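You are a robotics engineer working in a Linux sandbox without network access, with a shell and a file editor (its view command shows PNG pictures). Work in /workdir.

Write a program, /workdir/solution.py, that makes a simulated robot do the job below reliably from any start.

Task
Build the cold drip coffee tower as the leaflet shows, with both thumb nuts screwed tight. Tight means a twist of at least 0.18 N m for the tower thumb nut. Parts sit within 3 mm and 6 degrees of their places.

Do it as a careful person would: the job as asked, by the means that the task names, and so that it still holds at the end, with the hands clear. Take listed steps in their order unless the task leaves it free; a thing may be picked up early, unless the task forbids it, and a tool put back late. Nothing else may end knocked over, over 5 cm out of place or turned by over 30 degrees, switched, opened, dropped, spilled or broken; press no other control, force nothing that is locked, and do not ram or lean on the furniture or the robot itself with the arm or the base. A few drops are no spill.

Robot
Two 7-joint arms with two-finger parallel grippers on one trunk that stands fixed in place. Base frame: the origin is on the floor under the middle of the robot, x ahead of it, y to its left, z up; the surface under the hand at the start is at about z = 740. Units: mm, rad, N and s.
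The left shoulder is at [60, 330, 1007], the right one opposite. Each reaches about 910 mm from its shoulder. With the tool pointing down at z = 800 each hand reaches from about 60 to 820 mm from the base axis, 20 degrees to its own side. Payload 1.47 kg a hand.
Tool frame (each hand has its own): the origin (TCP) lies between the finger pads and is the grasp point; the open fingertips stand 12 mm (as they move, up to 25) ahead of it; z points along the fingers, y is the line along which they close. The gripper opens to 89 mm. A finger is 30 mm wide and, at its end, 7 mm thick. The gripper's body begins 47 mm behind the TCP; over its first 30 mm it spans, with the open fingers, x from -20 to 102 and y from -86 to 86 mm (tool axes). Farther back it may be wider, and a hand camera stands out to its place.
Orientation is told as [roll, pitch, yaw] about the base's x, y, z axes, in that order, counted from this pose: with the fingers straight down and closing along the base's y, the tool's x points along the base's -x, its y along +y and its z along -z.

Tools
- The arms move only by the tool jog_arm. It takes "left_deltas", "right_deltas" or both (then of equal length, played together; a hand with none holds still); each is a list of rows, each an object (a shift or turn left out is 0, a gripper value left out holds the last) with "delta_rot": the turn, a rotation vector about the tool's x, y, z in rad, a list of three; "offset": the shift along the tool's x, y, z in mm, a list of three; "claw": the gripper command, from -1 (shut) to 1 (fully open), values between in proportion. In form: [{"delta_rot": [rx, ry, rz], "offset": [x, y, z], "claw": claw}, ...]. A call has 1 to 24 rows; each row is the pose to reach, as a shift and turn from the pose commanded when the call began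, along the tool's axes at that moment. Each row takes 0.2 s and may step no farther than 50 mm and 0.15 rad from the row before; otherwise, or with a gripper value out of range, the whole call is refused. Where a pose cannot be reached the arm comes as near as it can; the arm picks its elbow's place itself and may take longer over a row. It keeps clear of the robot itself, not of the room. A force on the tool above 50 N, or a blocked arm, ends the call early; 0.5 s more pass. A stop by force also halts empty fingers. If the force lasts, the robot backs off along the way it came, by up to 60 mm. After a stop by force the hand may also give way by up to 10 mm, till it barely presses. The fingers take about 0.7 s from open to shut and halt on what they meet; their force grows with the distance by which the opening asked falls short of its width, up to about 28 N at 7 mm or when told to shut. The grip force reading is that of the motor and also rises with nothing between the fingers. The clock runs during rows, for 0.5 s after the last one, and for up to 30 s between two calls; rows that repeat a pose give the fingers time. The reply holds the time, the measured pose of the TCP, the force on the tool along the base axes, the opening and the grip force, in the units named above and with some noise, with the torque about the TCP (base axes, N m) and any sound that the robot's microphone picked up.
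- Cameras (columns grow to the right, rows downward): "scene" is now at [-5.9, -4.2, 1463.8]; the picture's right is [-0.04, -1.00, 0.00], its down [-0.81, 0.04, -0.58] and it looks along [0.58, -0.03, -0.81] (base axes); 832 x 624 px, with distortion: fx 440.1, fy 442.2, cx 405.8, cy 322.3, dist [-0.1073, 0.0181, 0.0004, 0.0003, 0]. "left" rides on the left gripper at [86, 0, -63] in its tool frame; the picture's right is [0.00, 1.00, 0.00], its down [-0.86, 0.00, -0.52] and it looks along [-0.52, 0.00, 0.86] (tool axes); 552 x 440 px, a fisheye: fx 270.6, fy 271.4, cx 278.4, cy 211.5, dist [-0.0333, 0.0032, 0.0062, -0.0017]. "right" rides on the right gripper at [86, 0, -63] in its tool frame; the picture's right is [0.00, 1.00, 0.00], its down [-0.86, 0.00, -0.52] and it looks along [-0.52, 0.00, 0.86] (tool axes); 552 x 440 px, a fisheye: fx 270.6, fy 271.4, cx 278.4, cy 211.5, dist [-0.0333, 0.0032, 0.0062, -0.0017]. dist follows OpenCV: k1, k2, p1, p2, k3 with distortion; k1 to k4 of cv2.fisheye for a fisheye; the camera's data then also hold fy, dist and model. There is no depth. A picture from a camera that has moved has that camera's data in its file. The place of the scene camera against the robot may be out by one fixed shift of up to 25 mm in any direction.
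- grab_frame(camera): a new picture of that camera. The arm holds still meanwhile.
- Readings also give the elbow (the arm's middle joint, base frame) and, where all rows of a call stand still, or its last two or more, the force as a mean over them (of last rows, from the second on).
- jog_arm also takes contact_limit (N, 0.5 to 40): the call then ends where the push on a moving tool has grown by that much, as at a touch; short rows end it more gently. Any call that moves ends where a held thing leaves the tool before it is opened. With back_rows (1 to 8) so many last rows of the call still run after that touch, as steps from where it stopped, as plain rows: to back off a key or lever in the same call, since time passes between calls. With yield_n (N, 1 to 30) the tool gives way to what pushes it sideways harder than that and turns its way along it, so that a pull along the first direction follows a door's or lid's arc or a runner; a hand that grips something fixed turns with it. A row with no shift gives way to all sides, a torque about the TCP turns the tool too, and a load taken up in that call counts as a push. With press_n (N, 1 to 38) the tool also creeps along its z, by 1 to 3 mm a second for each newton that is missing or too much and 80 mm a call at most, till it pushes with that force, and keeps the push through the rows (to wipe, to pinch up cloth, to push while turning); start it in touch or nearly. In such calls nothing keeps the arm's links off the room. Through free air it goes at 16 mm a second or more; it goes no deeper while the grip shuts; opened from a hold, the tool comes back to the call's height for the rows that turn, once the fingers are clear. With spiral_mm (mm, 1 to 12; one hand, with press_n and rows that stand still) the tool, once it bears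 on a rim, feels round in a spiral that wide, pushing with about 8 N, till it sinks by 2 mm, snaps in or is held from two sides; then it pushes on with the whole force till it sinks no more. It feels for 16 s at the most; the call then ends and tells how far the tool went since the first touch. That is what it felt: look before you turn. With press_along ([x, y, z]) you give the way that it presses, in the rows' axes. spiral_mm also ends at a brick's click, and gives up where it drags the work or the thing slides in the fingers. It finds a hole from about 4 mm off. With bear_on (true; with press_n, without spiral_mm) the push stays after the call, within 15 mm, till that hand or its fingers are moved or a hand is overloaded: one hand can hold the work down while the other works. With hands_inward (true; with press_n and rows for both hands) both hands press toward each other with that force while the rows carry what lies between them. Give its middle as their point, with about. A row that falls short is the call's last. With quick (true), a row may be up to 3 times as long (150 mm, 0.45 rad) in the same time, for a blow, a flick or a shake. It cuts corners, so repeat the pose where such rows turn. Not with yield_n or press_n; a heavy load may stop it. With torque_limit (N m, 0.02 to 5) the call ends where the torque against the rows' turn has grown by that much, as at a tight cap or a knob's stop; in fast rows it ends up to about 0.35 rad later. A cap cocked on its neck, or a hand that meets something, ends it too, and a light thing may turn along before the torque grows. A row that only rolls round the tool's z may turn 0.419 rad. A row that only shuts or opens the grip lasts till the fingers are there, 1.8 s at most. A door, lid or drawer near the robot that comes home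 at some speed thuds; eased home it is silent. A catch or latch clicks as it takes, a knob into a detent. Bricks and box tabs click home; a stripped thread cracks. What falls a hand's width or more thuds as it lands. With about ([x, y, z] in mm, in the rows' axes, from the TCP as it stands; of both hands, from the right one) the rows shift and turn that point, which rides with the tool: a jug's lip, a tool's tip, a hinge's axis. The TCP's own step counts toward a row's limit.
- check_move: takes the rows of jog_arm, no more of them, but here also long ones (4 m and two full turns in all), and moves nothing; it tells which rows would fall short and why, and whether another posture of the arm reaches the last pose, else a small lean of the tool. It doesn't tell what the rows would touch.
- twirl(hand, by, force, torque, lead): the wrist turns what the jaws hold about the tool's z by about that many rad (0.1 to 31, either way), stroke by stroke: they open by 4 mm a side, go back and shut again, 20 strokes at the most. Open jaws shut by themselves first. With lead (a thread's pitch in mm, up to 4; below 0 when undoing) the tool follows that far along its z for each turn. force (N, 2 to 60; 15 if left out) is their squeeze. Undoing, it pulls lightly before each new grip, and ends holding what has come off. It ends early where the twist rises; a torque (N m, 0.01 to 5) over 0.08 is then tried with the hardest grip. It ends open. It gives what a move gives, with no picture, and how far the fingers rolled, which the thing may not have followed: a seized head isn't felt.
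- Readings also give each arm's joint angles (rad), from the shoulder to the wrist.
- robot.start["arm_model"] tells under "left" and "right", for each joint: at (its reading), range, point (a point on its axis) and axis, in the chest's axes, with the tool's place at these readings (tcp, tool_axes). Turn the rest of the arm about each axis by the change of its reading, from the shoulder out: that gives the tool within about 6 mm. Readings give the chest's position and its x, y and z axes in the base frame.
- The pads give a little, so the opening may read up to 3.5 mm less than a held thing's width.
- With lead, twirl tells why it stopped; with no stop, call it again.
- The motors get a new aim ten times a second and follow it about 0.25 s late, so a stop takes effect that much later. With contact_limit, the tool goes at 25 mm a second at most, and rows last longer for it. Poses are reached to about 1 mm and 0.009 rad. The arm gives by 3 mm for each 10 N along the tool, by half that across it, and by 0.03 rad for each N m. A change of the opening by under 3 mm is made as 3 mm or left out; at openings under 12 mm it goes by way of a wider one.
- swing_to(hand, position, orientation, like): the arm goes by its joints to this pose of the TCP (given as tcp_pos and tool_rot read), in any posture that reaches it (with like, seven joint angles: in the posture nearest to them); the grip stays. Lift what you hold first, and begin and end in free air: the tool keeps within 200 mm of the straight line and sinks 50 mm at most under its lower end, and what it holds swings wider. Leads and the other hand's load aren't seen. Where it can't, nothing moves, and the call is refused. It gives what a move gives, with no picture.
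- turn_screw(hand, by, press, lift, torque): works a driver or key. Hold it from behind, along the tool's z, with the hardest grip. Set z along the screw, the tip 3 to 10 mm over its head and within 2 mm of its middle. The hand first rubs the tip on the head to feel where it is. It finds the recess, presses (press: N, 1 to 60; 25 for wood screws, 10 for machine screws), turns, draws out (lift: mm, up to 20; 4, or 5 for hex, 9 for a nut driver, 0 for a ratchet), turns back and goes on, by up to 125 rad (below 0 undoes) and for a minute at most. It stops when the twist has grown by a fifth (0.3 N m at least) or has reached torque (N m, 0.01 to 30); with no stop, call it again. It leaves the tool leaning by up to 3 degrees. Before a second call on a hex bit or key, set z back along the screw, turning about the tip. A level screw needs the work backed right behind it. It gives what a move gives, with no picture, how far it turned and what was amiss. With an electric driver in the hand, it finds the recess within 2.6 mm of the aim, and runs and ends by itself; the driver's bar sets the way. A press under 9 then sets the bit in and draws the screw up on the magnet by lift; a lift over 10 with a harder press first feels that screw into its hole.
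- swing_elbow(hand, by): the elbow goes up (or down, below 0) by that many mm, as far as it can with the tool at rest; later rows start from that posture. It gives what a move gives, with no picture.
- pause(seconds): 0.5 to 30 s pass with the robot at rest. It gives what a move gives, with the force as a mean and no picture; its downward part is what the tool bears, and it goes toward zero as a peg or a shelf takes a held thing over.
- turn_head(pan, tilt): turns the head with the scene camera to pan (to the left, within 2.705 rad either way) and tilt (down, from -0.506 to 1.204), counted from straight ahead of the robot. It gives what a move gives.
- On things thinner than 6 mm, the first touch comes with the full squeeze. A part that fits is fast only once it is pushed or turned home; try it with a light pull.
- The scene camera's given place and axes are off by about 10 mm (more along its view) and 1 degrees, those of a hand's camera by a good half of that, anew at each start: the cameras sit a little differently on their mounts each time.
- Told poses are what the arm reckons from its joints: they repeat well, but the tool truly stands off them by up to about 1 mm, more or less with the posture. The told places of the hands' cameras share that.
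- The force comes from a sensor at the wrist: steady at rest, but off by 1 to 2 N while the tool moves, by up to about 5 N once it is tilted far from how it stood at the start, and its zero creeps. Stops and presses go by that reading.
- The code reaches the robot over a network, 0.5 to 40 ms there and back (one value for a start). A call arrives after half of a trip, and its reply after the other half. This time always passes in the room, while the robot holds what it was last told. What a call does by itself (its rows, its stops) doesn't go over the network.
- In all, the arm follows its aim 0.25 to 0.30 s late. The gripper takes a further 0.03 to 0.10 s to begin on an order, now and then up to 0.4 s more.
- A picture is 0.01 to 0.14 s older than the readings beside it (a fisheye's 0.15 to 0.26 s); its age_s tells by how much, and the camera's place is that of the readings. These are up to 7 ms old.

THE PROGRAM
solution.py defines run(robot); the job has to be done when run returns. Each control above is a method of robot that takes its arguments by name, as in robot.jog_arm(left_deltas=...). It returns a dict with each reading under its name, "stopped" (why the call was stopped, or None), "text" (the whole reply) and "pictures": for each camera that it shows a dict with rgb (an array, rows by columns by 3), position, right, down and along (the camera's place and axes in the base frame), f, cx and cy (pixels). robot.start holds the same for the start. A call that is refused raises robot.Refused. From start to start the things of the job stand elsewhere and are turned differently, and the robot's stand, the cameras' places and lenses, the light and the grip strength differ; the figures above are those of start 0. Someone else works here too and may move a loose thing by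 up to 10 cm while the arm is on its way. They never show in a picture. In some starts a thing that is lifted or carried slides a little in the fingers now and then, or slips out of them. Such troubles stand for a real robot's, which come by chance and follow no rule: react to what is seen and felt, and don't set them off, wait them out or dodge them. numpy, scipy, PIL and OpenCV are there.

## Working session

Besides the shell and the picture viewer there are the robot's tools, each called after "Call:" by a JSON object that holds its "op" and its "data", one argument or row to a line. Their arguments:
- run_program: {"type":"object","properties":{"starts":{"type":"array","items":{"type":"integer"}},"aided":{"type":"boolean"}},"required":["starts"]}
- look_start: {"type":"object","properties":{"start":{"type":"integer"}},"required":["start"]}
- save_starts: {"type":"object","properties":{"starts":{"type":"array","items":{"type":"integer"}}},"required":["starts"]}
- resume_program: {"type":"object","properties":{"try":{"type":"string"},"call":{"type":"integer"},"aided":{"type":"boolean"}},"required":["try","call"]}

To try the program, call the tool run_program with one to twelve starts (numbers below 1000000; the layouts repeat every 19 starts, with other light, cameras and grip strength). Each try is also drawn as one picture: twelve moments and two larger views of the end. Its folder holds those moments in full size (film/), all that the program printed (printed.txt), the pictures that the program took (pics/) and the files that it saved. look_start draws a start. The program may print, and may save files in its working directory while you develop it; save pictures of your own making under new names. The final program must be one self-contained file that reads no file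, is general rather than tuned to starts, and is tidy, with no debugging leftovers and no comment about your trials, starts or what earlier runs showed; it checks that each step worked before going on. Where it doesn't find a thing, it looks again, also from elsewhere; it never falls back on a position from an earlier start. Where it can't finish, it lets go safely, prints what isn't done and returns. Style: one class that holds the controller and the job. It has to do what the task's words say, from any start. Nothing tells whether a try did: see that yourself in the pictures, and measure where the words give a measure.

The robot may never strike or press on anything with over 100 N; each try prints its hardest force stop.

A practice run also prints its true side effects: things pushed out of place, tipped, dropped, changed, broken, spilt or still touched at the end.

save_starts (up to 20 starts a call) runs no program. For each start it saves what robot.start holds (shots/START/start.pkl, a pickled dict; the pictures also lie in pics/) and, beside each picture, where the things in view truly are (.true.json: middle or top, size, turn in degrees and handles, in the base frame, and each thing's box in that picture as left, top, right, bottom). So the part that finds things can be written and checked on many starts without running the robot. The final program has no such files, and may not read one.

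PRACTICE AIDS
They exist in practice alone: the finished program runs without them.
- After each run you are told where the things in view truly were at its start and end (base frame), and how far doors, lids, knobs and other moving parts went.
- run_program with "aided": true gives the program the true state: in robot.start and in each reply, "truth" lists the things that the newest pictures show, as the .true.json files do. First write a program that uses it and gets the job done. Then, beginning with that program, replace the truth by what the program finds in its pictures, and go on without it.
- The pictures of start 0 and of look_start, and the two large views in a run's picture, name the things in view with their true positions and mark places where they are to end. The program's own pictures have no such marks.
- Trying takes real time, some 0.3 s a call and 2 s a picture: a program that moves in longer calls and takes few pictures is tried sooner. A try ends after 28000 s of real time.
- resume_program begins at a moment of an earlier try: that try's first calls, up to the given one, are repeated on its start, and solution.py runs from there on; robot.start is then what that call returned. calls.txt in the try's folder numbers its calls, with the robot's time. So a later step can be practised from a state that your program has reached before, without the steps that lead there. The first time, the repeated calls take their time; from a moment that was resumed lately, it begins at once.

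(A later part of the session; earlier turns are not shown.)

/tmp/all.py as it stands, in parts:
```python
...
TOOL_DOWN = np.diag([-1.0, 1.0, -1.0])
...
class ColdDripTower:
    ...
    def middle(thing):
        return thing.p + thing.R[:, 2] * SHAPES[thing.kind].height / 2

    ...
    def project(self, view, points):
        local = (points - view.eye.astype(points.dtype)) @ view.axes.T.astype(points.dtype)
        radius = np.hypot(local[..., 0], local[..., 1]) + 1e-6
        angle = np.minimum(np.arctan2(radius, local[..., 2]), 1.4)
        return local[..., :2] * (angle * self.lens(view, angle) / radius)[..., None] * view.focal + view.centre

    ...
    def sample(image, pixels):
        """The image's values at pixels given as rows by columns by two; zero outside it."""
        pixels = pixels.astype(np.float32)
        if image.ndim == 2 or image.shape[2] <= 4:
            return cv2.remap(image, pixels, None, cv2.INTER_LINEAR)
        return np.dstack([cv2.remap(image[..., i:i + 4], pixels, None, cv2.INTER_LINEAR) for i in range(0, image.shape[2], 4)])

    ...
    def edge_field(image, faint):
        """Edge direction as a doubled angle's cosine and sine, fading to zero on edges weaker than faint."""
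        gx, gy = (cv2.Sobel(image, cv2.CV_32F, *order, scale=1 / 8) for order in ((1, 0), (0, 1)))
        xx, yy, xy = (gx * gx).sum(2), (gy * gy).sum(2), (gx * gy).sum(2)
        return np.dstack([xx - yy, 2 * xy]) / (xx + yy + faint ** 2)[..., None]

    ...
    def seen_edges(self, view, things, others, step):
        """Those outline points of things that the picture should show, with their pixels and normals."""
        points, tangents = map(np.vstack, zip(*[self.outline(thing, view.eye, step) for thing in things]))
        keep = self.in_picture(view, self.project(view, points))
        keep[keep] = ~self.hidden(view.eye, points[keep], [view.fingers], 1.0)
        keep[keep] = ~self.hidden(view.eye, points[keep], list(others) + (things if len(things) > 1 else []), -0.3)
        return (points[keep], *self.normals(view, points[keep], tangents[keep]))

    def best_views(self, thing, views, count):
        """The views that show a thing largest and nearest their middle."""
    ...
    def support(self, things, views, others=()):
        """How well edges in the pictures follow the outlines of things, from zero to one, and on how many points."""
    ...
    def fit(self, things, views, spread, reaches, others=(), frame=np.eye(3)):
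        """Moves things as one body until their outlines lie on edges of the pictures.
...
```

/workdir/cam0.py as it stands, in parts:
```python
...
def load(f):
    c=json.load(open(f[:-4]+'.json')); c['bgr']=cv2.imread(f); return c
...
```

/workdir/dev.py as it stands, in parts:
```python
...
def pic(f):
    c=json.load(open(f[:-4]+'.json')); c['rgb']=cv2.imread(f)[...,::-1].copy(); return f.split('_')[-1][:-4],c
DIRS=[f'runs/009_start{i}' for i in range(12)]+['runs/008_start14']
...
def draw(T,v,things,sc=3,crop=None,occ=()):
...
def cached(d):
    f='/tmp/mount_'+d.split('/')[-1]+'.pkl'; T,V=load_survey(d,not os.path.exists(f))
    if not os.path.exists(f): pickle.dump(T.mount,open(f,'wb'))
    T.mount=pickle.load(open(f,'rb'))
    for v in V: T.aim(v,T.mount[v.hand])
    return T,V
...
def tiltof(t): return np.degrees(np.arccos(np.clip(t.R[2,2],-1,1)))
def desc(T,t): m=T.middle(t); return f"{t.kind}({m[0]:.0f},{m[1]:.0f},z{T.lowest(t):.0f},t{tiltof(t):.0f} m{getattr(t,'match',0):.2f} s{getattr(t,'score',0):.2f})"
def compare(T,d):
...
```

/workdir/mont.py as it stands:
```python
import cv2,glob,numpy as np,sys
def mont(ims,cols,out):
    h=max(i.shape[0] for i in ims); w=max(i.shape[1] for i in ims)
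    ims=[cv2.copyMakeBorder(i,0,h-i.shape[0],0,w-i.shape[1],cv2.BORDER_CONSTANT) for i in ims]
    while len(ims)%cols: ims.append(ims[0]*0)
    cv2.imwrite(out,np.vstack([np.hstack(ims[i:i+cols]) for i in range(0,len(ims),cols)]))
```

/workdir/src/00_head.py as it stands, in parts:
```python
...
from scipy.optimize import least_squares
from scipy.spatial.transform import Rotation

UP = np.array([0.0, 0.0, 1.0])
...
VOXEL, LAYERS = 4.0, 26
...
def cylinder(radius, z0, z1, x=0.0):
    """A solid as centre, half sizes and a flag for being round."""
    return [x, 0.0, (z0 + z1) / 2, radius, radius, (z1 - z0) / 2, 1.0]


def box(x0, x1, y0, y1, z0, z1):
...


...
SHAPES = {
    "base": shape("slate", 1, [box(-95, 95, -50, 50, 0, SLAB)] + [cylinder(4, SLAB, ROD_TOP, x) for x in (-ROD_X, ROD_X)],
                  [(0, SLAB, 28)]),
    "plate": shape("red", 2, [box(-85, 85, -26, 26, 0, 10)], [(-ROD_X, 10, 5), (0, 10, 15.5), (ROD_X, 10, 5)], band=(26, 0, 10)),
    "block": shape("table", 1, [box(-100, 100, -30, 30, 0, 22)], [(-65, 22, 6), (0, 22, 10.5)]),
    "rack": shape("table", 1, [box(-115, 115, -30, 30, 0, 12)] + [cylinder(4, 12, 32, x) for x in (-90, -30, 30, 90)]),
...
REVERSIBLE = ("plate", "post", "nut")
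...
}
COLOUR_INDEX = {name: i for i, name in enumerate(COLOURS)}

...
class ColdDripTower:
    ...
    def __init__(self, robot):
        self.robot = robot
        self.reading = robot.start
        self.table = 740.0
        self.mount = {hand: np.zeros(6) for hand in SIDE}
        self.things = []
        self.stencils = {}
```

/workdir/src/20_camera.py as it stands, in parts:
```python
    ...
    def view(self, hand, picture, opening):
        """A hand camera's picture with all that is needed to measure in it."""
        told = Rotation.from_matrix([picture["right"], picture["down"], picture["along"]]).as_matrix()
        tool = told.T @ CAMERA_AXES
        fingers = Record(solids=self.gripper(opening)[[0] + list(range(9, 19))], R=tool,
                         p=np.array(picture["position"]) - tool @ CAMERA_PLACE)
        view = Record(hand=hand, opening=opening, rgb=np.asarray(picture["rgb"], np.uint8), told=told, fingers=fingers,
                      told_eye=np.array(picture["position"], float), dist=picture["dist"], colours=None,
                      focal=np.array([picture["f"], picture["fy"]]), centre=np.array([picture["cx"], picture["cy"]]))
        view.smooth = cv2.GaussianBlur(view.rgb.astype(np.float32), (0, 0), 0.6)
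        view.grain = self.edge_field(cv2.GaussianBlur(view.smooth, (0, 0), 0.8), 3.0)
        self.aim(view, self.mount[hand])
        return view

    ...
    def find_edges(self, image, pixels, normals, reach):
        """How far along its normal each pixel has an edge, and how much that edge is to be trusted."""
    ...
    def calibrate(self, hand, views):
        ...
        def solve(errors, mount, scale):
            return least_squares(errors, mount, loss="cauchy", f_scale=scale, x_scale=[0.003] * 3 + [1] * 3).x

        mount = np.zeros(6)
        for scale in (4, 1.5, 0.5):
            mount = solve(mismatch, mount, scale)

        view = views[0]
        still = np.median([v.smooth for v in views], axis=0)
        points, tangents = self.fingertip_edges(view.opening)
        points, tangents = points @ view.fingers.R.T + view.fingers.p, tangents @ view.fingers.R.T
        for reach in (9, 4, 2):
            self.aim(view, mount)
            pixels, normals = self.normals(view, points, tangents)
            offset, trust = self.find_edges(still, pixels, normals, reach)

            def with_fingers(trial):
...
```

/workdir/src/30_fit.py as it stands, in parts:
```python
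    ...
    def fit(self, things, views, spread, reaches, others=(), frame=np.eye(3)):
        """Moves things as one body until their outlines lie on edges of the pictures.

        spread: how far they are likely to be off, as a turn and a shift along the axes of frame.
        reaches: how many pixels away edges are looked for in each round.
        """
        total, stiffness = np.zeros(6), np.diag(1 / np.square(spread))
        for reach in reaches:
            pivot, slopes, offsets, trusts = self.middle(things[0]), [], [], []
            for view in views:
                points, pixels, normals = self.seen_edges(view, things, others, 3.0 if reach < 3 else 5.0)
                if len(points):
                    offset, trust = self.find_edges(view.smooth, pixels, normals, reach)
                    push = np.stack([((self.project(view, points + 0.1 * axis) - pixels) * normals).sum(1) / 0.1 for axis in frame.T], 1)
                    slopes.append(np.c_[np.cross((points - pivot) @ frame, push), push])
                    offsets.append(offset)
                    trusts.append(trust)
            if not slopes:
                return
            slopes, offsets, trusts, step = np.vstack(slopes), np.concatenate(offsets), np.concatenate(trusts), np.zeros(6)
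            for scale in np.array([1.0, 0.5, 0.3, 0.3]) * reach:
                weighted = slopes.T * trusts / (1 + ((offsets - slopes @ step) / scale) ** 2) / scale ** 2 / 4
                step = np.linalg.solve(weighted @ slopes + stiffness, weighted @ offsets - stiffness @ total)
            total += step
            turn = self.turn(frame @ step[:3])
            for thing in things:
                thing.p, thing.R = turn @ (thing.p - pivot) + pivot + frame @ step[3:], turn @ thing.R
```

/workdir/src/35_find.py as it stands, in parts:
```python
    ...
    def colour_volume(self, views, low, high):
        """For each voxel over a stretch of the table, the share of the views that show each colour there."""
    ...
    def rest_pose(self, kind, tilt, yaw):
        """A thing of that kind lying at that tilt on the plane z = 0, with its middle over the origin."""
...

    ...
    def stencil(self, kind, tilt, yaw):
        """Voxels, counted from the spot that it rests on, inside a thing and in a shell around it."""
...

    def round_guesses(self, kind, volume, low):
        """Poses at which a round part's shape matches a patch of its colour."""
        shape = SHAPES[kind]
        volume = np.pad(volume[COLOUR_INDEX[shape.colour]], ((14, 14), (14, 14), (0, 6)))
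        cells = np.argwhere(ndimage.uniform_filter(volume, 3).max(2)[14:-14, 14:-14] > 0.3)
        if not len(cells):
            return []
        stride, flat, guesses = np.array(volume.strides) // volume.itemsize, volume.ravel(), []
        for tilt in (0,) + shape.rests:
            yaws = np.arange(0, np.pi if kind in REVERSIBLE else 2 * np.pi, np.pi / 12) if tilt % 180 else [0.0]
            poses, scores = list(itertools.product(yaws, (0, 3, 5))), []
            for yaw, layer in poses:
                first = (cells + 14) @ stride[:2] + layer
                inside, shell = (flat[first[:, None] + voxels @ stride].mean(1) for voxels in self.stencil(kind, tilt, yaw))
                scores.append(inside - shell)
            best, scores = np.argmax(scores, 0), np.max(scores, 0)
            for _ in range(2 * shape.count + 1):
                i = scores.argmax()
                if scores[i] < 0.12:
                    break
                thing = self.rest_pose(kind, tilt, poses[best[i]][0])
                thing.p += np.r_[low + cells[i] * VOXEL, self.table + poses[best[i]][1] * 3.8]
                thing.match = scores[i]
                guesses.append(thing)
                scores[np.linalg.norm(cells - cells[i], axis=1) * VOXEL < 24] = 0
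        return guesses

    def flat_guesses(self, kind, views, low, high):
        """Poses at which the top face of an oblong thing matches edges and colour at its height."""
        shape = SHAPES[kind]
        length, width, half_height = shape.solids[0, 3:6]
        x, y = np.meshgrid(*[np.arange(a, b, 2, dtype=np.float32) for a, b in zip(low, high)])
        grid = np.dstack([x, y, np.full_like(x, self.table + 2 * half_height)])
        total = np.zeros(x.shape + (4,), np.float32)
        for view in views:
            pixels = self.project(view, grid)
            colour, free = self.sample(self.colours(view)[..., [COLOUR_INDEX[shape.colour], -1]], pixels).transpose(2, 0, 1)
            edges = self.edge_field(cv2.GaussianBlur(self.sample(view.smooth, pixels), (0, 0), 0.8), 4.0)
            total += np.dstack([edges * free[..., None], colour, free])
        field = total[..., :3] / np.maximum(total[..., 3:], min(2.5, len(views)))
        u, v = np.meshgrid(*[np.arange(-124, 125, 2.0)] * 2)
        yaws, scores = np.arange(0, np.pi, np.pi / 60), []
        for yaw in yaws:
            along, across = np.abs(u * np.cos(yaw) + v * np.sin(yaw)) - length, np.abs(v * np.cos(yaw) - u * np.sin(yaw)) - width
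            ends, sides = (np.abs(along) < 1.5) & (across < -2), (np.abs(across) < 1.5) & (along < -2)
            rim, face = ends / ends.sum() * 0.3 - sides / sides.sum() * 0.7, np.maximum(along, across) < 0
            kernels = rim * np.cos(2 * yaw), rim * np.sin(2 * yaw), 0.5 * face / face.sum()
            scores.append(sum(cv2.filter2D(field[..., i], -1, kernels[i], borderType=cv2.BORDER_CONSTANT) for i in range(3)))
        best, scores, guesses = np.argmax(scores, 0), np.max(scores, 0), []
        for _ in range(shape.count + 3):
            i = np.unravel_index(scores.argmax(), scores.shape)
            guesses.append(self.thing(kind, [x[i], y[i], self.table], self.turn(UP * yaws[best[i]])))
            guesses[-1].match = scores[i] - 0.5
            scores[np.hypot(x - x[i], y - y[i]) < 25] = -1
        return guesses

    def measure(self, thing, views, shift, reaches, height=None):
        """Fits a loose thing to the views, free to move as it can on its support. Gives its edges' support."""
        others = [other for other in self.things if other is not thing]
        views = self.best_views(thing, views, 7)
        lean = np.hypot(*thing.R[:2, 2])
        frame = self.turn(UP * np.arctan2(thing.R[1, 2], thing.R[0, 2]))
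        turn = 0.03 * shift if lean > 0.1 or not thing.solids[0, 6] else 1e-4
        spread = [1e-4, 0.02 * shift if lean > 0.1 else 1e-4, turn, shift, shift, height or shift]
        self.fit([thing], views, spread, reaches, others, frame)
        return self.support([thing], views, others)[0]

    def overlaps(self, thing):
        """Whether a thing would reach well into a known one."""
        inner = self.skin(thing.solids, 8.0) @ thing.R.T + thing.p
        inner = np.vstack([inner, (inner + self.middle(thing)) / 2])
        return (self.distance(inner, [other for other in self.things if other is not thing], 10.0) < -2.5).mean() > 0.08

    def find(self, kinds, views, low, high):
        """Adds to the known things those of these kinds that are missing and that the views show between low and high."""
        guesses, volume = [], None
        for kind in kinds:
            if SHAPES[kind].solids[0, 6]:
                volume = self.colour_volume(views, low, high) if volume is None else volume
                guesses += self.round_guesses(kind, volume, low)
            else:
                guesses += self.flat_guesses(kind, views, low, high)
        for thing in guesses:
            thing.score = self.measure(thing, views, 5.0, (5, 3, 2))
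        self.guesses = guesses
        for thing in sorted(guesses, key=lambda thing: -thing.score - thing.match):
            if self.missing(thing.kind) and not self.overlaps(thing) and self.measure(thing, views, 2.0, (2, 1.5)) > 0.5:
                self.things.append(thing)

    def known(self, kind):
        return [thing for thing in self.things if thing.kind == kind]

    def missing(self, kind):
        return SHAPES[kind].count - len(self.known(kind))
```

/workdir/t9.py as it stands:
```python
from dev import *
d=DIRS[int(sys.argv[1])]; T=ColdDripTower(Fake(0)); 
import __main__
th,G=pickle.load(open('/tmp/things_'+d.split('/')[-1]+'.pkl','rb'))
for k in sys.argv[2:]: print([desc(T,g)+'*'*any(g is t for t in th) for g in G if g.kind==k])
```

```bash
cd /workdir && python3 - <<'EOF'
s=open('src/35_find.py').read()
i=s.index("    def round_guesses"); j=s.index("    def flat_guesses")
s=s[:i]+'''    def floor(self, spots, but=None):
        """Height of what a part would stand on at these spots: the table, or a flat thing that lies on it."""
        height = np.full(len(spots), self.table)
        for thing in self.things:
            *_, length, width, half_height, is_round = thing.solids[0]
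            if not is_round and thing is not but and (thing.kind == "base" or not thing.seated):
                local = (spots[:, :2] - thing.p[:2]) @ thing.R[:2, :2]
                height[(np.abs(local) < [length, width]).all(1)] = self.table + 2 * half_height
        return height

    def edge_scores(self, thing, shifts, views):
        """How well the edges of the views follow a thing's outline when it is moved by each of the shifts."""
        total, count = np.zeros(len(shifts)), 30
        for view in views:
            points, pixels, normals = self.seen_edges(view, [thing], [], 7.0)
            if len(points):
                x, y = normals.T
                grain = self.sample(view.grain, self.project(view, np.float32(points + shifts[:, None])))
                total += (grain * np.c_[x * x - y * y, 2 * x * y]).sum((1, 2))
                count += len(points)
        return total / count

    def round_guesses(self, kind, tilts, views, volume, low):
        """Poses at which a round part matches a patch of its colour and the edges around it."""
        shape, guesses = SHAPES[kind], []
        volume = np.pad(volume[COLOUR_INDEX[shape.colour]], ((14, 14), (14, 14), (0, 6)))
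        stride, flat = np.array(volume.strides) // volume.itemsize, volume.ravel()
        patches, count = ndimage.label(ndimage.uniform_filter(volume, 3).max(2)[14:-14, 14:-14] > 0.3)
        for cells in (np.argwhere(patches == i + 1) for i in range(count)):
            spots = low + cells * VOXEL
            cells, spots = cells[self.over_table(spots, 0)], spots[self.over_table(spots, 0)]
            spots = np.c_[spots, self.floor(spots)]
            first = (cells + 14) @ stride[:2] + np.round((spots[:, 2] - self.table) / VOXEL).astype(int)
            for tilt in tilts if len(cells) > 4 else ():
                yaws = np.arange(0, np.pi if kind in REVERSIBLE else 2 * np.pi, np.pi / 18) if tilt % 180 else [0.0]
                scores = np.zeros((len(yaws), len(cells)))
                for yaw, score in zip(yaws, scores):
                    inside, shell = (flat[first[:, None] + voxels @ stride].mean(1) for voxels in self.stencil(kind, tilt, yaw))
                    likely = (inside > 0.3) & (inside > shell + 0.05)
                    if likely.any():
                        thing = self.rest_pose(kind, tilt, yaw)
                        thing.p += spots[likely].mean(0)
                        shifts = spots[likely] - spots[likely].mean(0)
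                        score[likely] = (inside - shell)[likely] / 2 + self.edge_scores(thing, shifts, self.best_views(thing, views, 7))
                for _ in range(shape.count):
                    i, j = np.unravel_index(scores.argmax(), scores.shape)
                    if scores[i, j] > 0.3:
                        guesses.append(self.rest_pose(kind, tilt, yaws[i]))
                        guesses[-1].p += spots[j]
                        guesses[-1].score = scores[i, j]
                        scores[:, np.linalg.norm(spots - spots[j], axis=1) < 20] = 0
        return sorted(guesses, key=lambda thing: -thing.score)[:2 * shape.count + len(tilts)]

'''+s[j:]
s=s.replace("            guesses[-1].match = scores[i] - 0.5\n","")
i=s.index("    def measure"); j=s.index("    def overlaps")
s=s[:i]+'''    def measure(self, thing, views, shift, reaches):
        """Fits a loose thing to the views, free to move as it can on its support. Gives its edges' support."""
        others = [other for other in self.things if other is not thing]
        views = self.best_views(thing, views, 7)
        tipped = np.hypot(*thing.R[:2, 2]) > 0.1
        frame = self.turn(UP * np.arctan2(thing.R[1, 2], thing.R[0, 2]))
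        turn = 0.03 * shift if tipped or not thing.solids[0, 6] else 1e-4
        self.fit([thing], views, [1e-4, 0.015 * shift if tipped else 1e-4, turn, shift, shift, 0.15 * shift], reaches, others, frame)
        return self.support([thing], views, others)[0]

'''+s[j:]
i=s.index("    def find("); j=s.index("    def known")
s=s[:i]+'''    def find(self, kinds, views, low, high):
        """Adds to the known things those of these kinds that are missing and that the views show between low and high."""
        def adopt(guesses, least):
            for thing in guesses:
                thing.score = self.measure(thing, views, 4.0, (4, 3, 2)) + 0.04 * (thing.R[2, 2] > 0.99)
            self.guesses += guesses
            for thing in sorted(guesses, key=lambda thing: -thing.score):
                if self.missing(thing.kind) and not self.overlaps(thing) and self.measure(thing, views, 2.0, (2, 1.5)) > least:
                    self.things.append(thing)

        self.guesses = []
        volume = self.colour_volume(views, low, high)
        if self.top is None:
            patches = ndimage.label(ndimage.binary_opening(volume[COLOUR_INDEX["table"], :, :, 0] > 0.5, iterations=3))[0]
            cells = np.argwhere(patches == np.bincount(patches[patches > 0]).argmax())
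            self.top = ConvexHull(low + cells * VOXEL).equations
        rounds = [kind for kind in kinds if SHAPES[kind].solids[0, 6]]
        adopt([thing for kind in kinds if kind not in rounds and self.missing(kind)
               for thing in self.flat_guesses(kind, views, low, high)], 0.45)
        adopt([thing for kind in rounds if self.missing(kind) for thing in self.round_guesses(kind, [0], views, volume, low)], 0.68)
        adopt([thing for kind in rounds if self.missing(kind)
               for thing in self.round_guesses(kind, (0,) + SHAPES[kind].rests, views, volume, low)], 0.48)

    def over_table(self, spots, margin):
        """Which spots lie that far inside the edges of the table."""
        return (spots[:, :2] @ self.top[:, :2].T + self.top[:, 2]).max(1) < -margin

'''+s[j:]
open('src/35_find.py','w').write(s)
s=open('src/00_head.py').read()
s=s.replace("        self.stencils = {}","        self.top = None\n        self.stencils = {}").replace("from scipy.spatial.transform","from scipy.spatial import ConvexHull\nfrom scipy.spatial.transform")
open('src/00_head.py','w').write(s)
EOF
cat > t8.py <<'EOF'
from dev import *
for d in [DIRS[int(a)] for a in sys.argv[1:]] or DIRS:
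    T,V=cached(d); t0=time.time(); lo,hi=np.array([220.,-720]),np.array([900.,640])
    T.find(list(SHAPES),V,lo,hi); G=T.guesses
    msg,extra=compare(T,d); w=min(T.things,key=lambda t:t.score)
    print(d[9:],f'{time.time()-t0:.0f}s',len(G),msg,[desc(T,x) for x in extra if x.kind not in('rack','block')],[k for k in SHAPES if T.missing(k)],'worst',desc(T,w),flush=True)
    pickle.dump((T.things,G,T.top),open('/tmp/things_'+d.split('/')[-1]+'.pkl','wb'))
EOF
sed -i "s/ m{getattr(t,'match',0):.2f}//" dev.py; sed -i 's/th,G=/th,G,T.top=/' t9.py
export OMP_NUM_THREADS=1; python3 t8.py 0 1 2 3 4 5 6 > /tmp/a.txt & python3 t8.py 7 8 9 10 11 12 >/tmp/b.txt; wait; cat /tmp/a.txt /tmp/b.txt
```

```text
start0 25s 49 [] ['nut(371,265,z739,t0 s0.82)'] [] worst post(433,235,z749,t0 s0.64)
start1 21s 38 [] ['nut(488,-20,z740,t0 s0.85)'] [] worst lid(575,-482,z761,t0 s0.75)
start2 23s 49 [] ['nut(450,-34,z740,t0 s0.87)'] [] worst post(546,77,z750,t0 s0.58)
start3 21s 40 [] ['nut(464,100,z740,t0 s0.87)'] [] worst lid(528,-400,z762,t0 s0.71)
start4 24s 48 [] ['nut(439,337,z739,t0 s0.89)'] [] worst post(588,285,z738,t89 s0.61)
start5 23s 50 [] ['nut(427,124,z740,t0 s0.89)'] [] worst post(532,479,z750,t0 s0.70)
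start6 21s 41 [] ['nut(570,338,z740,t0 s0.87)'] [] worst plate(706,-461,z741,t0 s0.67)
start7 22s 39 [] ['nut(321,190,z740,t0 s0.85)'] [] worst rack(540,279,z739,t0 s0.64)
start8 24s 43 [] ['nut(743,448,z739,t0 s0.75)'] [] worst flask(558,-210,z739,t73 s0.60)
start9 24s 46 [] ['nut(386,211,z740,t0 s0.90)'] [] worst post(441,144,z749,t89 s0.51)
start10 22s 51 [] ['nut(419,34,z740,t0 s0.82)'] [] worst post(437,115,z750,t0 s0.70)
start11 29s 60 [] ['nut(269,377,z739,t0 s0.82)'] [] worst nozzle(347,-216,z739,t41 s0.65)
start14 29s 55 ['MISS nozzle[499.0, -83.0, 759.0]t90'] ['nut(339,99,z739,t0 s0.85)', 'nozzle(340,101,z741,t180 s0.48)'] [] worst nozzle(340,101,z741,t180 s0.48)
```

```bash
cd /workdir && python3 t9.py 12 nozzle; cat > t11.py <<'EOF'
from dev import *
ims=[]
for di,kind,xy in ((12,'nozzle',(499,-83)),(11,'nozzle',(347,-216)),(8,'flask',(558,-210)),(9,'post',(441,144))):
    d=DIRS[di]; T,V=cached(d); T.things,G,T.top=pickle.load(open('/tmp/things_'+d.split('/')[-1]+'.pkl','rb'))
    c=[g for g in G if g.kind==kind and np.linalg.norm(T.middle(g)[:2]-xy)<20] or [T.thing(kind,[*xy,742],np.eye(3))]
    t=max(c,key=lambda g:getattr(g,'score',0))
    for v in T.best_views(t,V,5): ims.append(draw(T,v,[t],3,260))
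mont(ims,5,'/tmp/m.png')
EOF
python3 t11.py
```

```text
['nozzle(506,-86,z740,t0 s0.37)', 'nozzle(343,101,z740,t0 s0.40)', 'nozzle(465,245,z740,t0 s0.29)', 'nozzle(340,101,z741,t180 s0.48)*', 'nozzle(509,-82,z740,t37 s0.37)', 'nozzle(501,-84,z739,t89 s0.35)', 'nozzle(465,239,z740,t180 s0.46)', 'nozzle(505,-84,z740,t63 s0.37)', 'nozzle(504,-88,z739,t180 s0.38)', 'nozzle(339,95,z740,t39 s0.43)']
```

View /tmp/m.png

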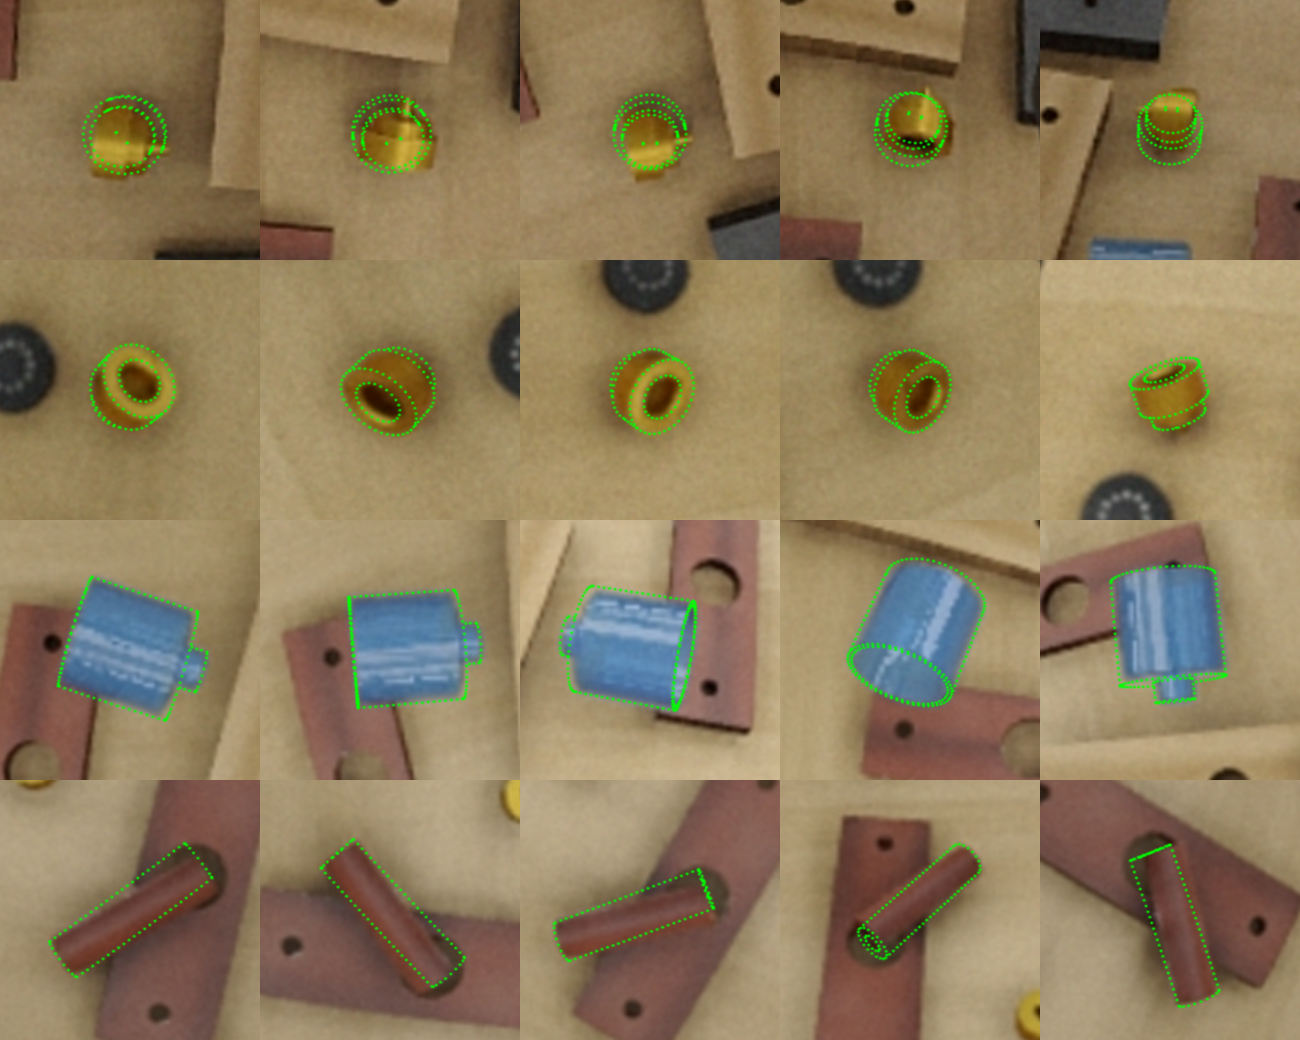

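```bash
cd /workdir && ls runs/012_start0/pics/*.png runs/014_start0/pics/*.png runs/00[3-6]_start0/pics/*.png | sed 's/runs\///; s/_start0\/pics//; s/.png//' | tr '\n' ' '; cat > t12.py <<'EOF'
from dev import *
T,V=cached(DIRS[0]); ims=[]
base=T.thing('base',[510,-46,740],T.turn(UP*np.radians(-96)))
def one(f,kind,tz,w,b,off=0):
    v=T.view(*pic(f),w); tool=v.fingers
    t=T.thing(kind,tool.p-[0,0,tz],np.eye(3) if kind!='plate' else tool.R@TOOL_DOWN); t.p-=off*t.R[:,0]; p0=t.p.copy()
    T.fit([t],[v],[0.01,0.05,0.01,2,2,2],(8,5,3,2),[],tool.R); T.fit([b],[v],[1e-4,1e-4,.03,3,3,2],(6,4,3,2),[t])
    print(kind,(t.p-p0)@tool.R,'tilt',tiltof(t).round(1),'sup',T.support([t],[v]),'base',b.p,np.degrees(np.arctan2(b.R[1,0],b.R[0,0])).round(1),T.support([b],[v],[t]))
    im=draw(T,v,[t],2.5,420,occ=[]); ims.append(im)
P=sorted(glob.glob('runs/012_start0/pics/*_left.png'))[1:]
for f,a in zip(P,(('beaker',57.6,54),('funnel',29,54),('post',65,20))): one(f,*a,base)
base=T.thing('base',[507,-46,740],T.turn(UP*np.radians(-102.8)))
for f,a in (('104_right',('cup',51.5,48)),('117_right',('basket',50.8,48)),('131_right',('spreader',31.7,48)),('145_left',('post',82.8,20)),('173_right',('plate',25.8,52)),('191_left',('nut',28.8,26))): one(f'runs/013_start0/pics/{f}.png',*a,base)
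mont(ims,3,'/tmp/m.png')
EOF
python3 t12.py
```

```text
003/000_left 003/000_right 003/000_scene 003/004_right 003/009_right 003/013_right 003/018_right 003/023_right 003/028_right 003/032_right 003/037_right 003/041_right 003/046_right 003/051_right 003/056_right 003/062_left 003/066_left 003/071_left 003/075_left 003/080_left 003/085_left 003/090_left 003/094_left 004/000_left 004/000_right 004/000_scene 004/007_right 004/010_right 004/012_right 004/014_right 004/020_right 004/022_right 004/024_right 004/027_right 004/032_right 004/033_left 004/035_right 004/036_left 004/038_right 004/039_left 004/042_right 004/043_left 005/000_left 005/000_right 005/000_scene 005/015_left 005/016_right 005/018_left 005/037_left 005/038_right 005/040_left 005/059_left 005/060_right 005/062_left 005/081_left 005/082_right 005/084_left 005/102_left 005/103_right 005/106_left 006/000_left 006/000_right 006/000_scene 006/016_left 006/017_right 006/020_left 006/044_right 006/045_left 006/047_right 006/070_right 006/071_left 006/073_right 006/096_right 006/097_left 006/099_right 012/000_left 012/000_right 012/000_scene 012/016_left 012/022_scene 012/032_left 012/037_scene 012/047_left 012/052_scene 012/061_left 012/066_scene 012/076_left 012/091_scene 014/161_left 014/166_scene 014/175_right 014/180_scene 014/189_left beaker [ 0.52  0.02 -0.73] tilt 0.5 sup (np.float64(0.7408495208917344), 118) base [509.45 -48.16 739.6 ] -95.8 (np.float64(0.9178587600866451), 187)
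funnel [ 0.26 -0.02 -0.64] tilt 0.6 sup (np.float64(0.866016977168623), 63) base [509.51 -48.21 739.79] -95.8 (np.float64(0.7980373768812979), 219)
post [-1.18 -0.08 -0.12] tilt 0.6 sup (np.float64(0.8884416097884941), 33) base [508.79 -48.18 739.9 ] -95.9 (np.float64(0.8358425149359943), 170)
cup [-0.66  0.01 -0.52] tilt 0.2 sup (np.float64(0.7164850158665969), 93) base [505.3  -46.01 739.98] -102.6 (np.float64(0.49495973265573473), 263)
basket [-0.53  0.2  -0.74] tilt 0.6 sup (np.float64(0.8029301630122251), 97) base [504.92 -46.   739.91] -102.6 (np.float64(0.5134029007955738), 288)
spreader [-0.96 -0.1   1.19] tilt 0.5 sup (np.float64(0.6343045290351892), 48) base [505.06 -45.4  740.35] -102.5 (np.float64(0.45849493411534253), 301)
post [-0.54  0.32  0.14] tilt 0.4 sup (np.float64(0.7759767704843535), 52) base [508.25 -47.32 739.85] -103.0 (np.float64(0.47764330430661567), 416)
plate [-0.31 -0.   -0.08] tilt 0.3 sup (np.float64(0.8633089489026263), 157) base [505.17 -45.64 740.19] -102.5 (np.float64(0.5799799377638887), 33)
nut [-1.09 -0.23 -0.15] tilt 0.2 sup (np.float64(0.7899286309907462), 34) base [507.85 -44.38 741.23] -103.3 (np.float64(0.06364130895648626), 416)
```

View /tmp/m.png

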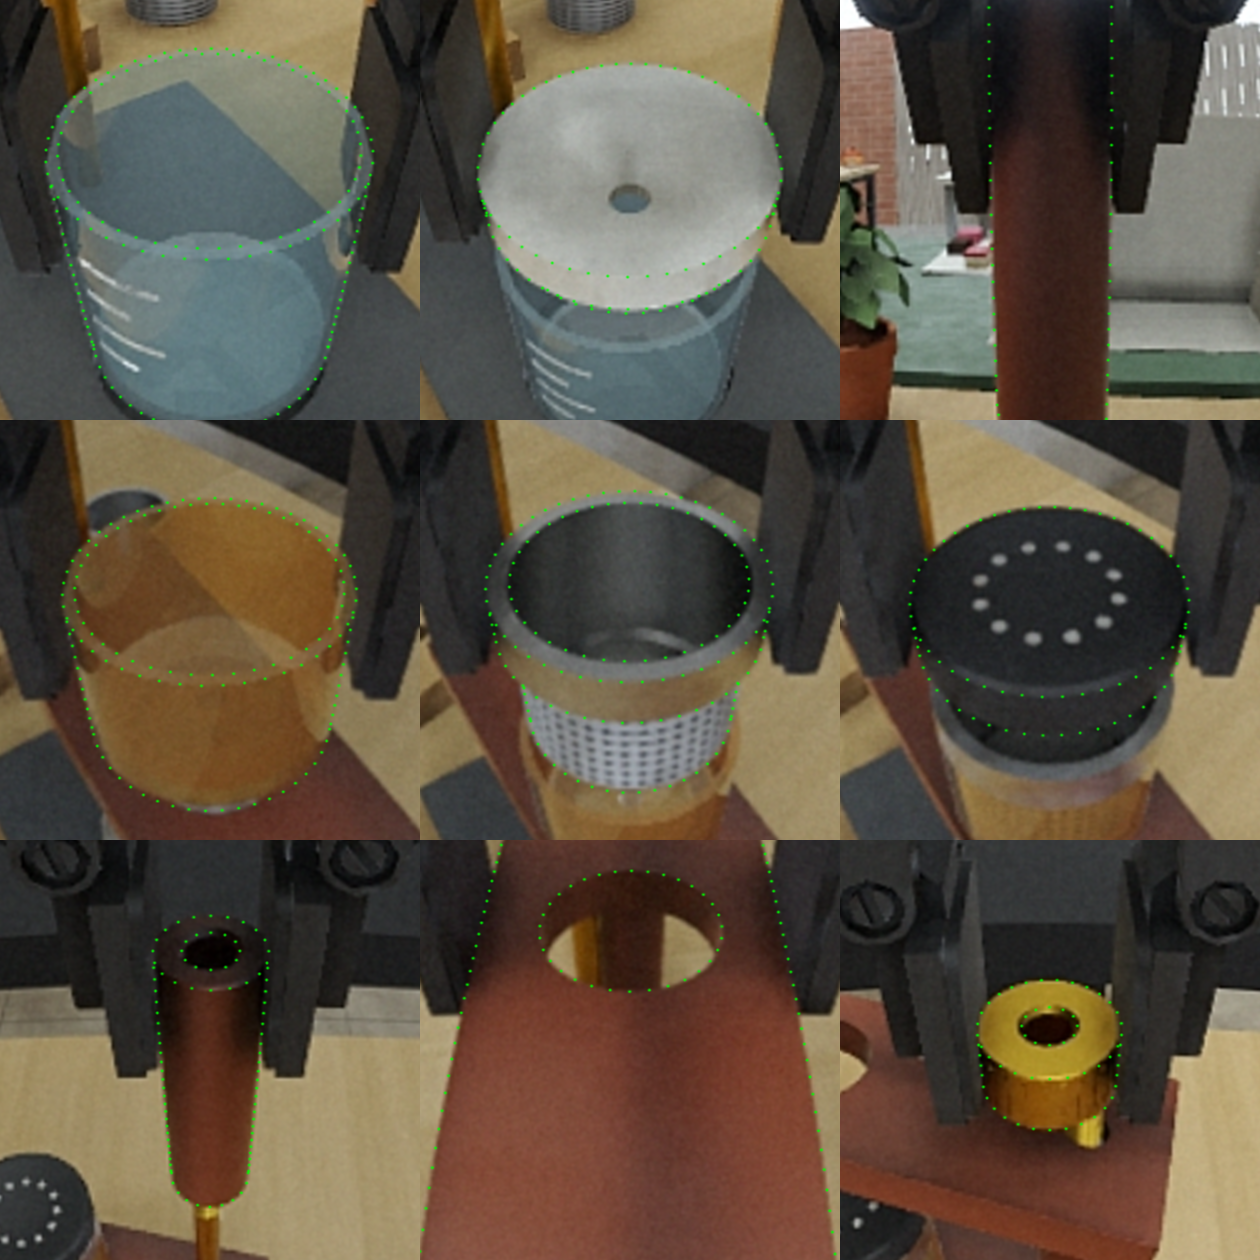

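```bash
cd /workdir && cat > t13.py <<'EOF'
from dev import *
d=DIRS[12]; T,V=cached(d); T.things,G,T.top=pickle.load(open('/tmp/things_'+d.split('/')[-1]+'.pkl','rb')); T.things=[t for t in T.things if t.kind!='nozzle']
r=[]
for yaw in np.arange(0,6.28,0.26):
    t=T.rest_pose('nozzle',90,yaw); t.p+=[499,-83,740]; t.score=T.measure(t,V,4,(4,3,2,1.5)); r.append(t)
print([round(t.score,2) for t in r]); t=max(r,key=lambda t:t.score); print(desc(T,t),t.R[:,2])
ims=[draw(T,v,[t],5,320) for v in T.best_views(t,V,8)]
mont(ims,4,'/tmp/m.png')
EOF
python3 t13.py
```

```text
[np.float64(0.35), np.float64(0.17), np.float64(0.02), np.float64(0.1), np.float64(0.15), np.float64(0.16), np.float64(0.24), np.float64(0.15), np.float64(0.08), np.float64(0.04), np.float64(0.01), np.float64(-0.03), np.float64(-0.08), np.float64(-0.03), np.float64(0.06), np.float64(0.15), np.float64(0.23), np.float64(0.21), np.float64(0.18), np.float64(0.14), np.float64(0.09), np.float64(0.06), np.float64(0.09), np.float64(0.35), np.float64(0.35)]
nozzle(501,-84,z739,t89 s0.35) [ 0.98 -0.18  0.02]
```

View /tmp/m.png

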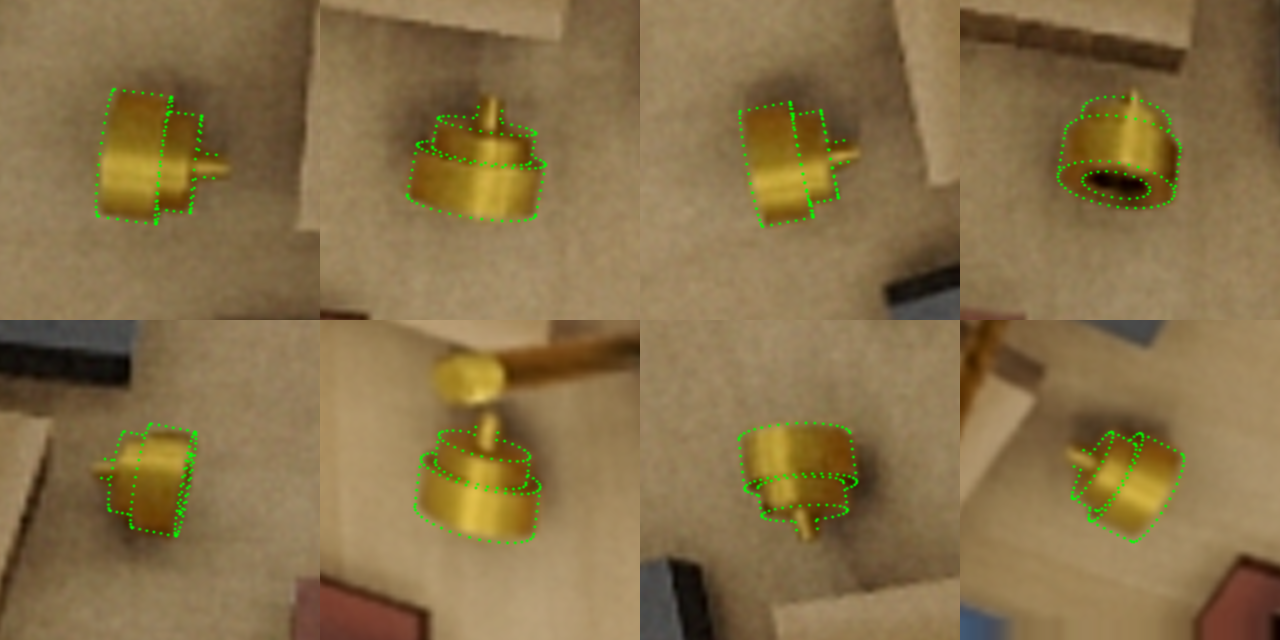

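```bash
cd /workdir && cat > t14.py <<'EOF'
from dev import *
def logc(im,wl,wc,off):
    l=np.log(im+off); return np.dstack([l.mean(2)*wl,(l[...,0]-l[...,1])*wc,((l[...,0]+l[...,1])/2-l[...,2])*wc]).astype(np.float32)
F={'rgb':lambda im:(im,3.0,.8),'log100/150':lambda im:(logc(im,100,150,20),3.0,.8),'log60/200':lambda im:(logc(im,60,200,20),3.0,.8),'log100/300':lambda im:(logc(im,100,300,30),3.0,.8),'log100/300 s.5':lambda im:(logc(im,100,300,30),4.0,.5),'log130/250':lambda im:(logc(im,130,250,30),3.0,.6)}
R={k:{} for k in F}
for di in (0,2,4,8,9,11,12):
    d=DIRS[di]; T,V=cached(d); th,G,T.top=pickle.load(open('/tmp/things_'+d.split('/')[-1]+'.pkl','rb'))
    if di==12: th=[t for t in th if t.kind!='nozzle']+[g for g in G if g.kind=='nozzle' and 85<tiltof(g)<95]
    bad=[g for g in G if not any(g.kind==t.kind and np.linalg.norm(T.middle(g)-T.middle(t))<5 and (abs(tiltof(g)-tiltof(t))<12) for t in th)]
    for k,f in F.items():
        for v in V: im,ft,sg=f(v.smooth); v.grain=T.edge_field(cv2.GaussianBlur(im,(0,0),sg),ft)
        for good,L in ((1,th),(0,bad)):
            for t in L:
                o=[x for x in th if x is not t and (good or np.linalg.norm(T.middle(x)-T.middle(t))>15)]
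                R[k].setdefault(t.kind,[[],[]])[good].append(T.support([t],T.best_views(t,V,7),o)[0])
print(' '*15,' '.join(k[:8].ljust(8) for k in SHAPES))
for k in F: print(k.ljust(15),' '.join(f"{100*min(R[k][n][1]):.0f}/{100*max(R[k][n][0]+[0]):.0f}".ljust(8) for n in SHAPES))
EOF
python3 t14.py
```

```text
                base     plate    block    rack     flask    funnel   spreader basket   beaker   nozzle   nut      cup      lid      post    
rgb             83/38    78/56    67/56    66/52    60/39    91/24    87/50    76/0     67/24    35/57    71/77    73/0     65/39    51/62   
log100/150      86/39    82/55    60/50    58/47    65/42    92/23    88/38    80/0     58/24    37/65    76/84    73/0     72/42    53/54   
log60/200       85/39    82/55    56/46    54/44    66/43    93/23    87/28    81/0     60/27    37/66    76/86    75/0     74/42    53/52   
log100/300      87/40    83/56    62/51    60/48    67/44    95/24    89/35    84/0     70/30    38/67    77/87    78/0     77/43    56/53   
log100/300 s.5  86/39    82/56    58/49    59/47    67/42    93/23    88/29    83/0     64/26    40/64    77/86    76/0     75/41    53/52   
log130/250      88/39    85/56    64/53    63/50    67/43    94/23    89/41    83/0     69/28    39/65    77/86    77/0     77/42    55/55   
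```

```bash
cd /workdir && python3 - <<'EOF'
s=open('src/20_camera.py').read()
s=s.replace("""        view.grain = self.edge_field(cv2.GaussianBlur(view.smooth, (0, 0), 0.8), 3.0)
""","""        view.contrast = np.log(view.smooth + 30) @ CONTRAST
        view.grain = self.edge_field(cv2.GaussianBlur(view.contrast, (0, 0), 0.7), 3.0)
""").replace("v.smooth for v in views","v.contrast for v in views")
open('src/20_camera.py','w').write(s)
s=open('src/00_head.py').read()
s=s.replace("COLOUR_INDEX =","# From log red, green and blue to brightness and two hues, weighted so that shading counts less than colour.\nCONTRAST = np.float32([[40, 270, 135], [40, -270, 135], [40, 0, -270]])\nCOLOUR_INDEX =")
open('src/00_head.py','w').write(s)
EOF
sed -i 's/find_edges(view.smooth/find_edges(view.contrast/' src/30_fit.py; sed -i 's/self.sample(view.smooth, pixels)/self.sample(view.contrast, pixels)/' src/35_find.py
sed -i 's/v.contrast for v in views/v.smooth for v in views/' src/20_camera.py
cat > t15.py <<'EOF'
# refine shape dimensions on survey data + in-hand pictures
from dev import *
import copy
PAR={'nozzle':([3.5,14.5,19,11,8,17],lambda a:([cylinder(a[0],0,a[4]),cylinder(a[1],a[4],a[5]),cylinder(a[2],a[5],33)],[(0,33,a[3])])),
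'flask':([10,27,25,10],lambda a:([cylinder(a[0],0,a[3]),cylinder(a[1],a[3],62)],[(0,62,a[2])])),
'lid':([27,8,6,13],lambda a:([cylinder(24,0,a[2]),cylinder(a[0],a[2],a[3]),cylinder(a[1],a[3],27)],[])),
'spreader':([24,6],lambda a:([cylinder(19,0,a[1]),cylinder(a[0],a[1],16)],[])),
'basket':([21,24,20,27],lambda a:([cylinder(a[0],0,a[3]),cylinder(a[1],a[3],37)],[(0,37,a[2])])),
'nut':([13,5],lambda a:([cylinder(a[0],0,14)],[(0,14,a[1])])),
'post':([10,5],lambda a:([cylinder(a[0],0,75)],[(0,0,a[1]),(0,75,a[1])])),
'cup':([24,22,8],lambda a:([cylinder(14.5,0,a[2]),cylinder(a[0],a[2],42)],[(0,42,a[1])])),
'plate':([85,26,66,5,15.5],lambda a:([box(-a[0],a[0],-a[1],a[1],0,10)],[(-a[2],10,a[3]),(0,10,a[4]),(a[2],10,a[3])])),
'base':([95,50,22,66,4,28],lambda a:([box(-a[0],a[0],-a[1],a[1],0,a[2])]+[cylinder(a[4],a[2],204,x) for x in(-a[3],a[3])],[(0,a[2],a[5])])),
}
D=[]
for di in (0,1,3,5,8,9,11,12):
    d=DIRS[di]; T,V=cached(d); th,G,_=pickle.load(open('/tmp/things_'+d.split('/')[-1]+'.pkl','rb'))
    if di==12: th=[t for t in th if t.kind!='nozzle']+[g for g in G if g.kind=='nozzle' and 85<tiltof(g)<95]
    for v in V: v.rgb=v.rgb[...,:1]; v.smooth=None
    D.append((T,V,th))
for kind in sys.argv[1:]:
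    a0,f=PAR[kind]; a=np.array(a0,float); items=[(T,v,t,[o for o in th if o is not t]) for T,V,th in D for t in [x for x in th if x.kind==kind][:1] for v in T.best_views(t,V,4)]
    items=[(T,v,copy.deepcopy(t),o) for T,v,t,o in items]
    def cost(a):
        s,h=f(a); SHAPES[kind].solids=np.array(s); SHAPES[kind].holes=h; tot=[]
        for T,v,t0,o in items:
            t=copy.copy(t0); t.solids=SHAPES[kind].solids
            T.fit([t],[v],[1e-4,1e-4,0.02,1,1,0.7],(2,1.5),o); P,px,n=T.seen_edges(v,[t],o,2.0)
            if len(P): of,tr=T.find_edges(v.contrast,px,n,2); tot.append((tr*np.exp(-of**2/0.6)).mean())
        return np.mean(tot)
    best=cost(a); b0=best
    for st in (1,.5,.25):
        for i in range(len(a)):
            for sg in(1,-1):
                while True:
                    b=a.copy(); b[i]+=sg*st; c=cost(b)
                    if c>best+0.001: a,best=b,c
                    else: break
    print(kind,a0,'->',a,round(b0,3),round(best,3),flush=True)
EOF
export OMP_NUM_THREADS=1; python3 t15.py nozzle flask lid spreader basket > /tmp/a.txt & python3 t15.py nut post cup plate base >/tmp/b.txt; wait; cat /tmp/a.txt /tmp/b.txt
```

```text
nozzle [3.5, 14.5, 19, 11, 8, 17] -> [ 4.5  12.5  18.5  11.25  8.75 19.5 ] 0.595 0.691
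flask [10, 27, 25, 10] -> [ 8.   25.25 25.25 10.25] 0.392 0.475
lid [27, 8, 6, 13] -> [26.5   8.25  7.75 13.5 ] 0.621 0.657
spreader [24, 6] -> [23. 11.] 0.427 0.747
basket [21, 24, 20, 27] -> [21.  24.5 20.  29. ] 0.679 0.745
nut [13, 5] -> [12.75  3.75] 0.637 0.694
post [10, 5] -> [9. 4.] 0.537 0.809
cup [24, 22, 8] -> [22.75 22.75 10.5 ] 0.416 0.653
plate [85, 26, 66, 5, 15.5] -> [84.5  25.75 66.    4.   15.5 ] 0.749 0.795
base [95, 50, 22, 66, 4, 28] -> [96.  50.5 16.  67.   3.  28.5] 0.56 0.798
```

```bash
cd /workdir && sed -i 's/find_edges(view.contrast/find_edges(view.smooth/' src/30_fit.py && sed -i 's/v.smooth=None/v.contrast=None/; s/find_edges(v.contrast/find_edges(v.smooth/' t15.py && export OMP_NUM_THREADS=1; python3 t15.py nozzle flask lid spreader basket > /tmp/a.txt & python3 t15.py nut post cup plate base >/tmp/b.txt; wait; cat /tmp/a.txt /tmp/b.txt
```

```text
nozzle [3.5, 14.5, 19, 11, 8, 17] -> [ 2.5 13.5 19.  11.5  8.5 18.5] 0.69 0.737
flask [10, 27, 25, 10] -> [ 9.   26.5  26.75 14.  ] 0.479 0.651
lid [27, 8, 6, 13] -> [27.25  6.    7.   12.5 ] 0.536 0.588
spreader [24, 6] -> [24.  8.] 0.783 0.808
basket [21, 24, 20, 27] -> [20.5  24.25 20.25 27.  ] 0.764 0.78
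nut [13, 5] -> [12.5  4.5] 0.725 0.813
post [10, 5] -> [9.5 4.5] 0.739 0.865
cup [24, 22, 8] -> [23.  23.   9.5] 0.477 0.644
plate [85, 26, 66, 5, 15.5] -> [85.   26.25 66.    4.5  15.5 ] 0.716 0.731
base [95, 50, 22, 66, 4, 28] -> [95.   50.   20.75 66.    3.5  28.5 ] 0.745 0.795
```

```bash
cd /workdir && python3 - <<'EOF'
from dev import *
F=sorted(glob.glob('runs/005_start0/pics/*_[lr]*.png')+glob.glob('runs/006_start0/pics/*_[lr]*.png')); F=[f for f in F if '/000_' not in f]
ims=[]
for f in F:
    im=cv2.rotate(cv2.imread(f),cv2.ROTATE_180); im=cv2.resize(im[40:340,126:426],(200,200),interpolation=cv2.INTER_AREA); cv2.putText(im,f[5:8]+f.split('/')[-1][:5],(2,14),0,0.5,(0,255,0),1); ims.append(im)
mont(ims,7,'/tmp/m.png')
EOF
```

```text
(no output)
```

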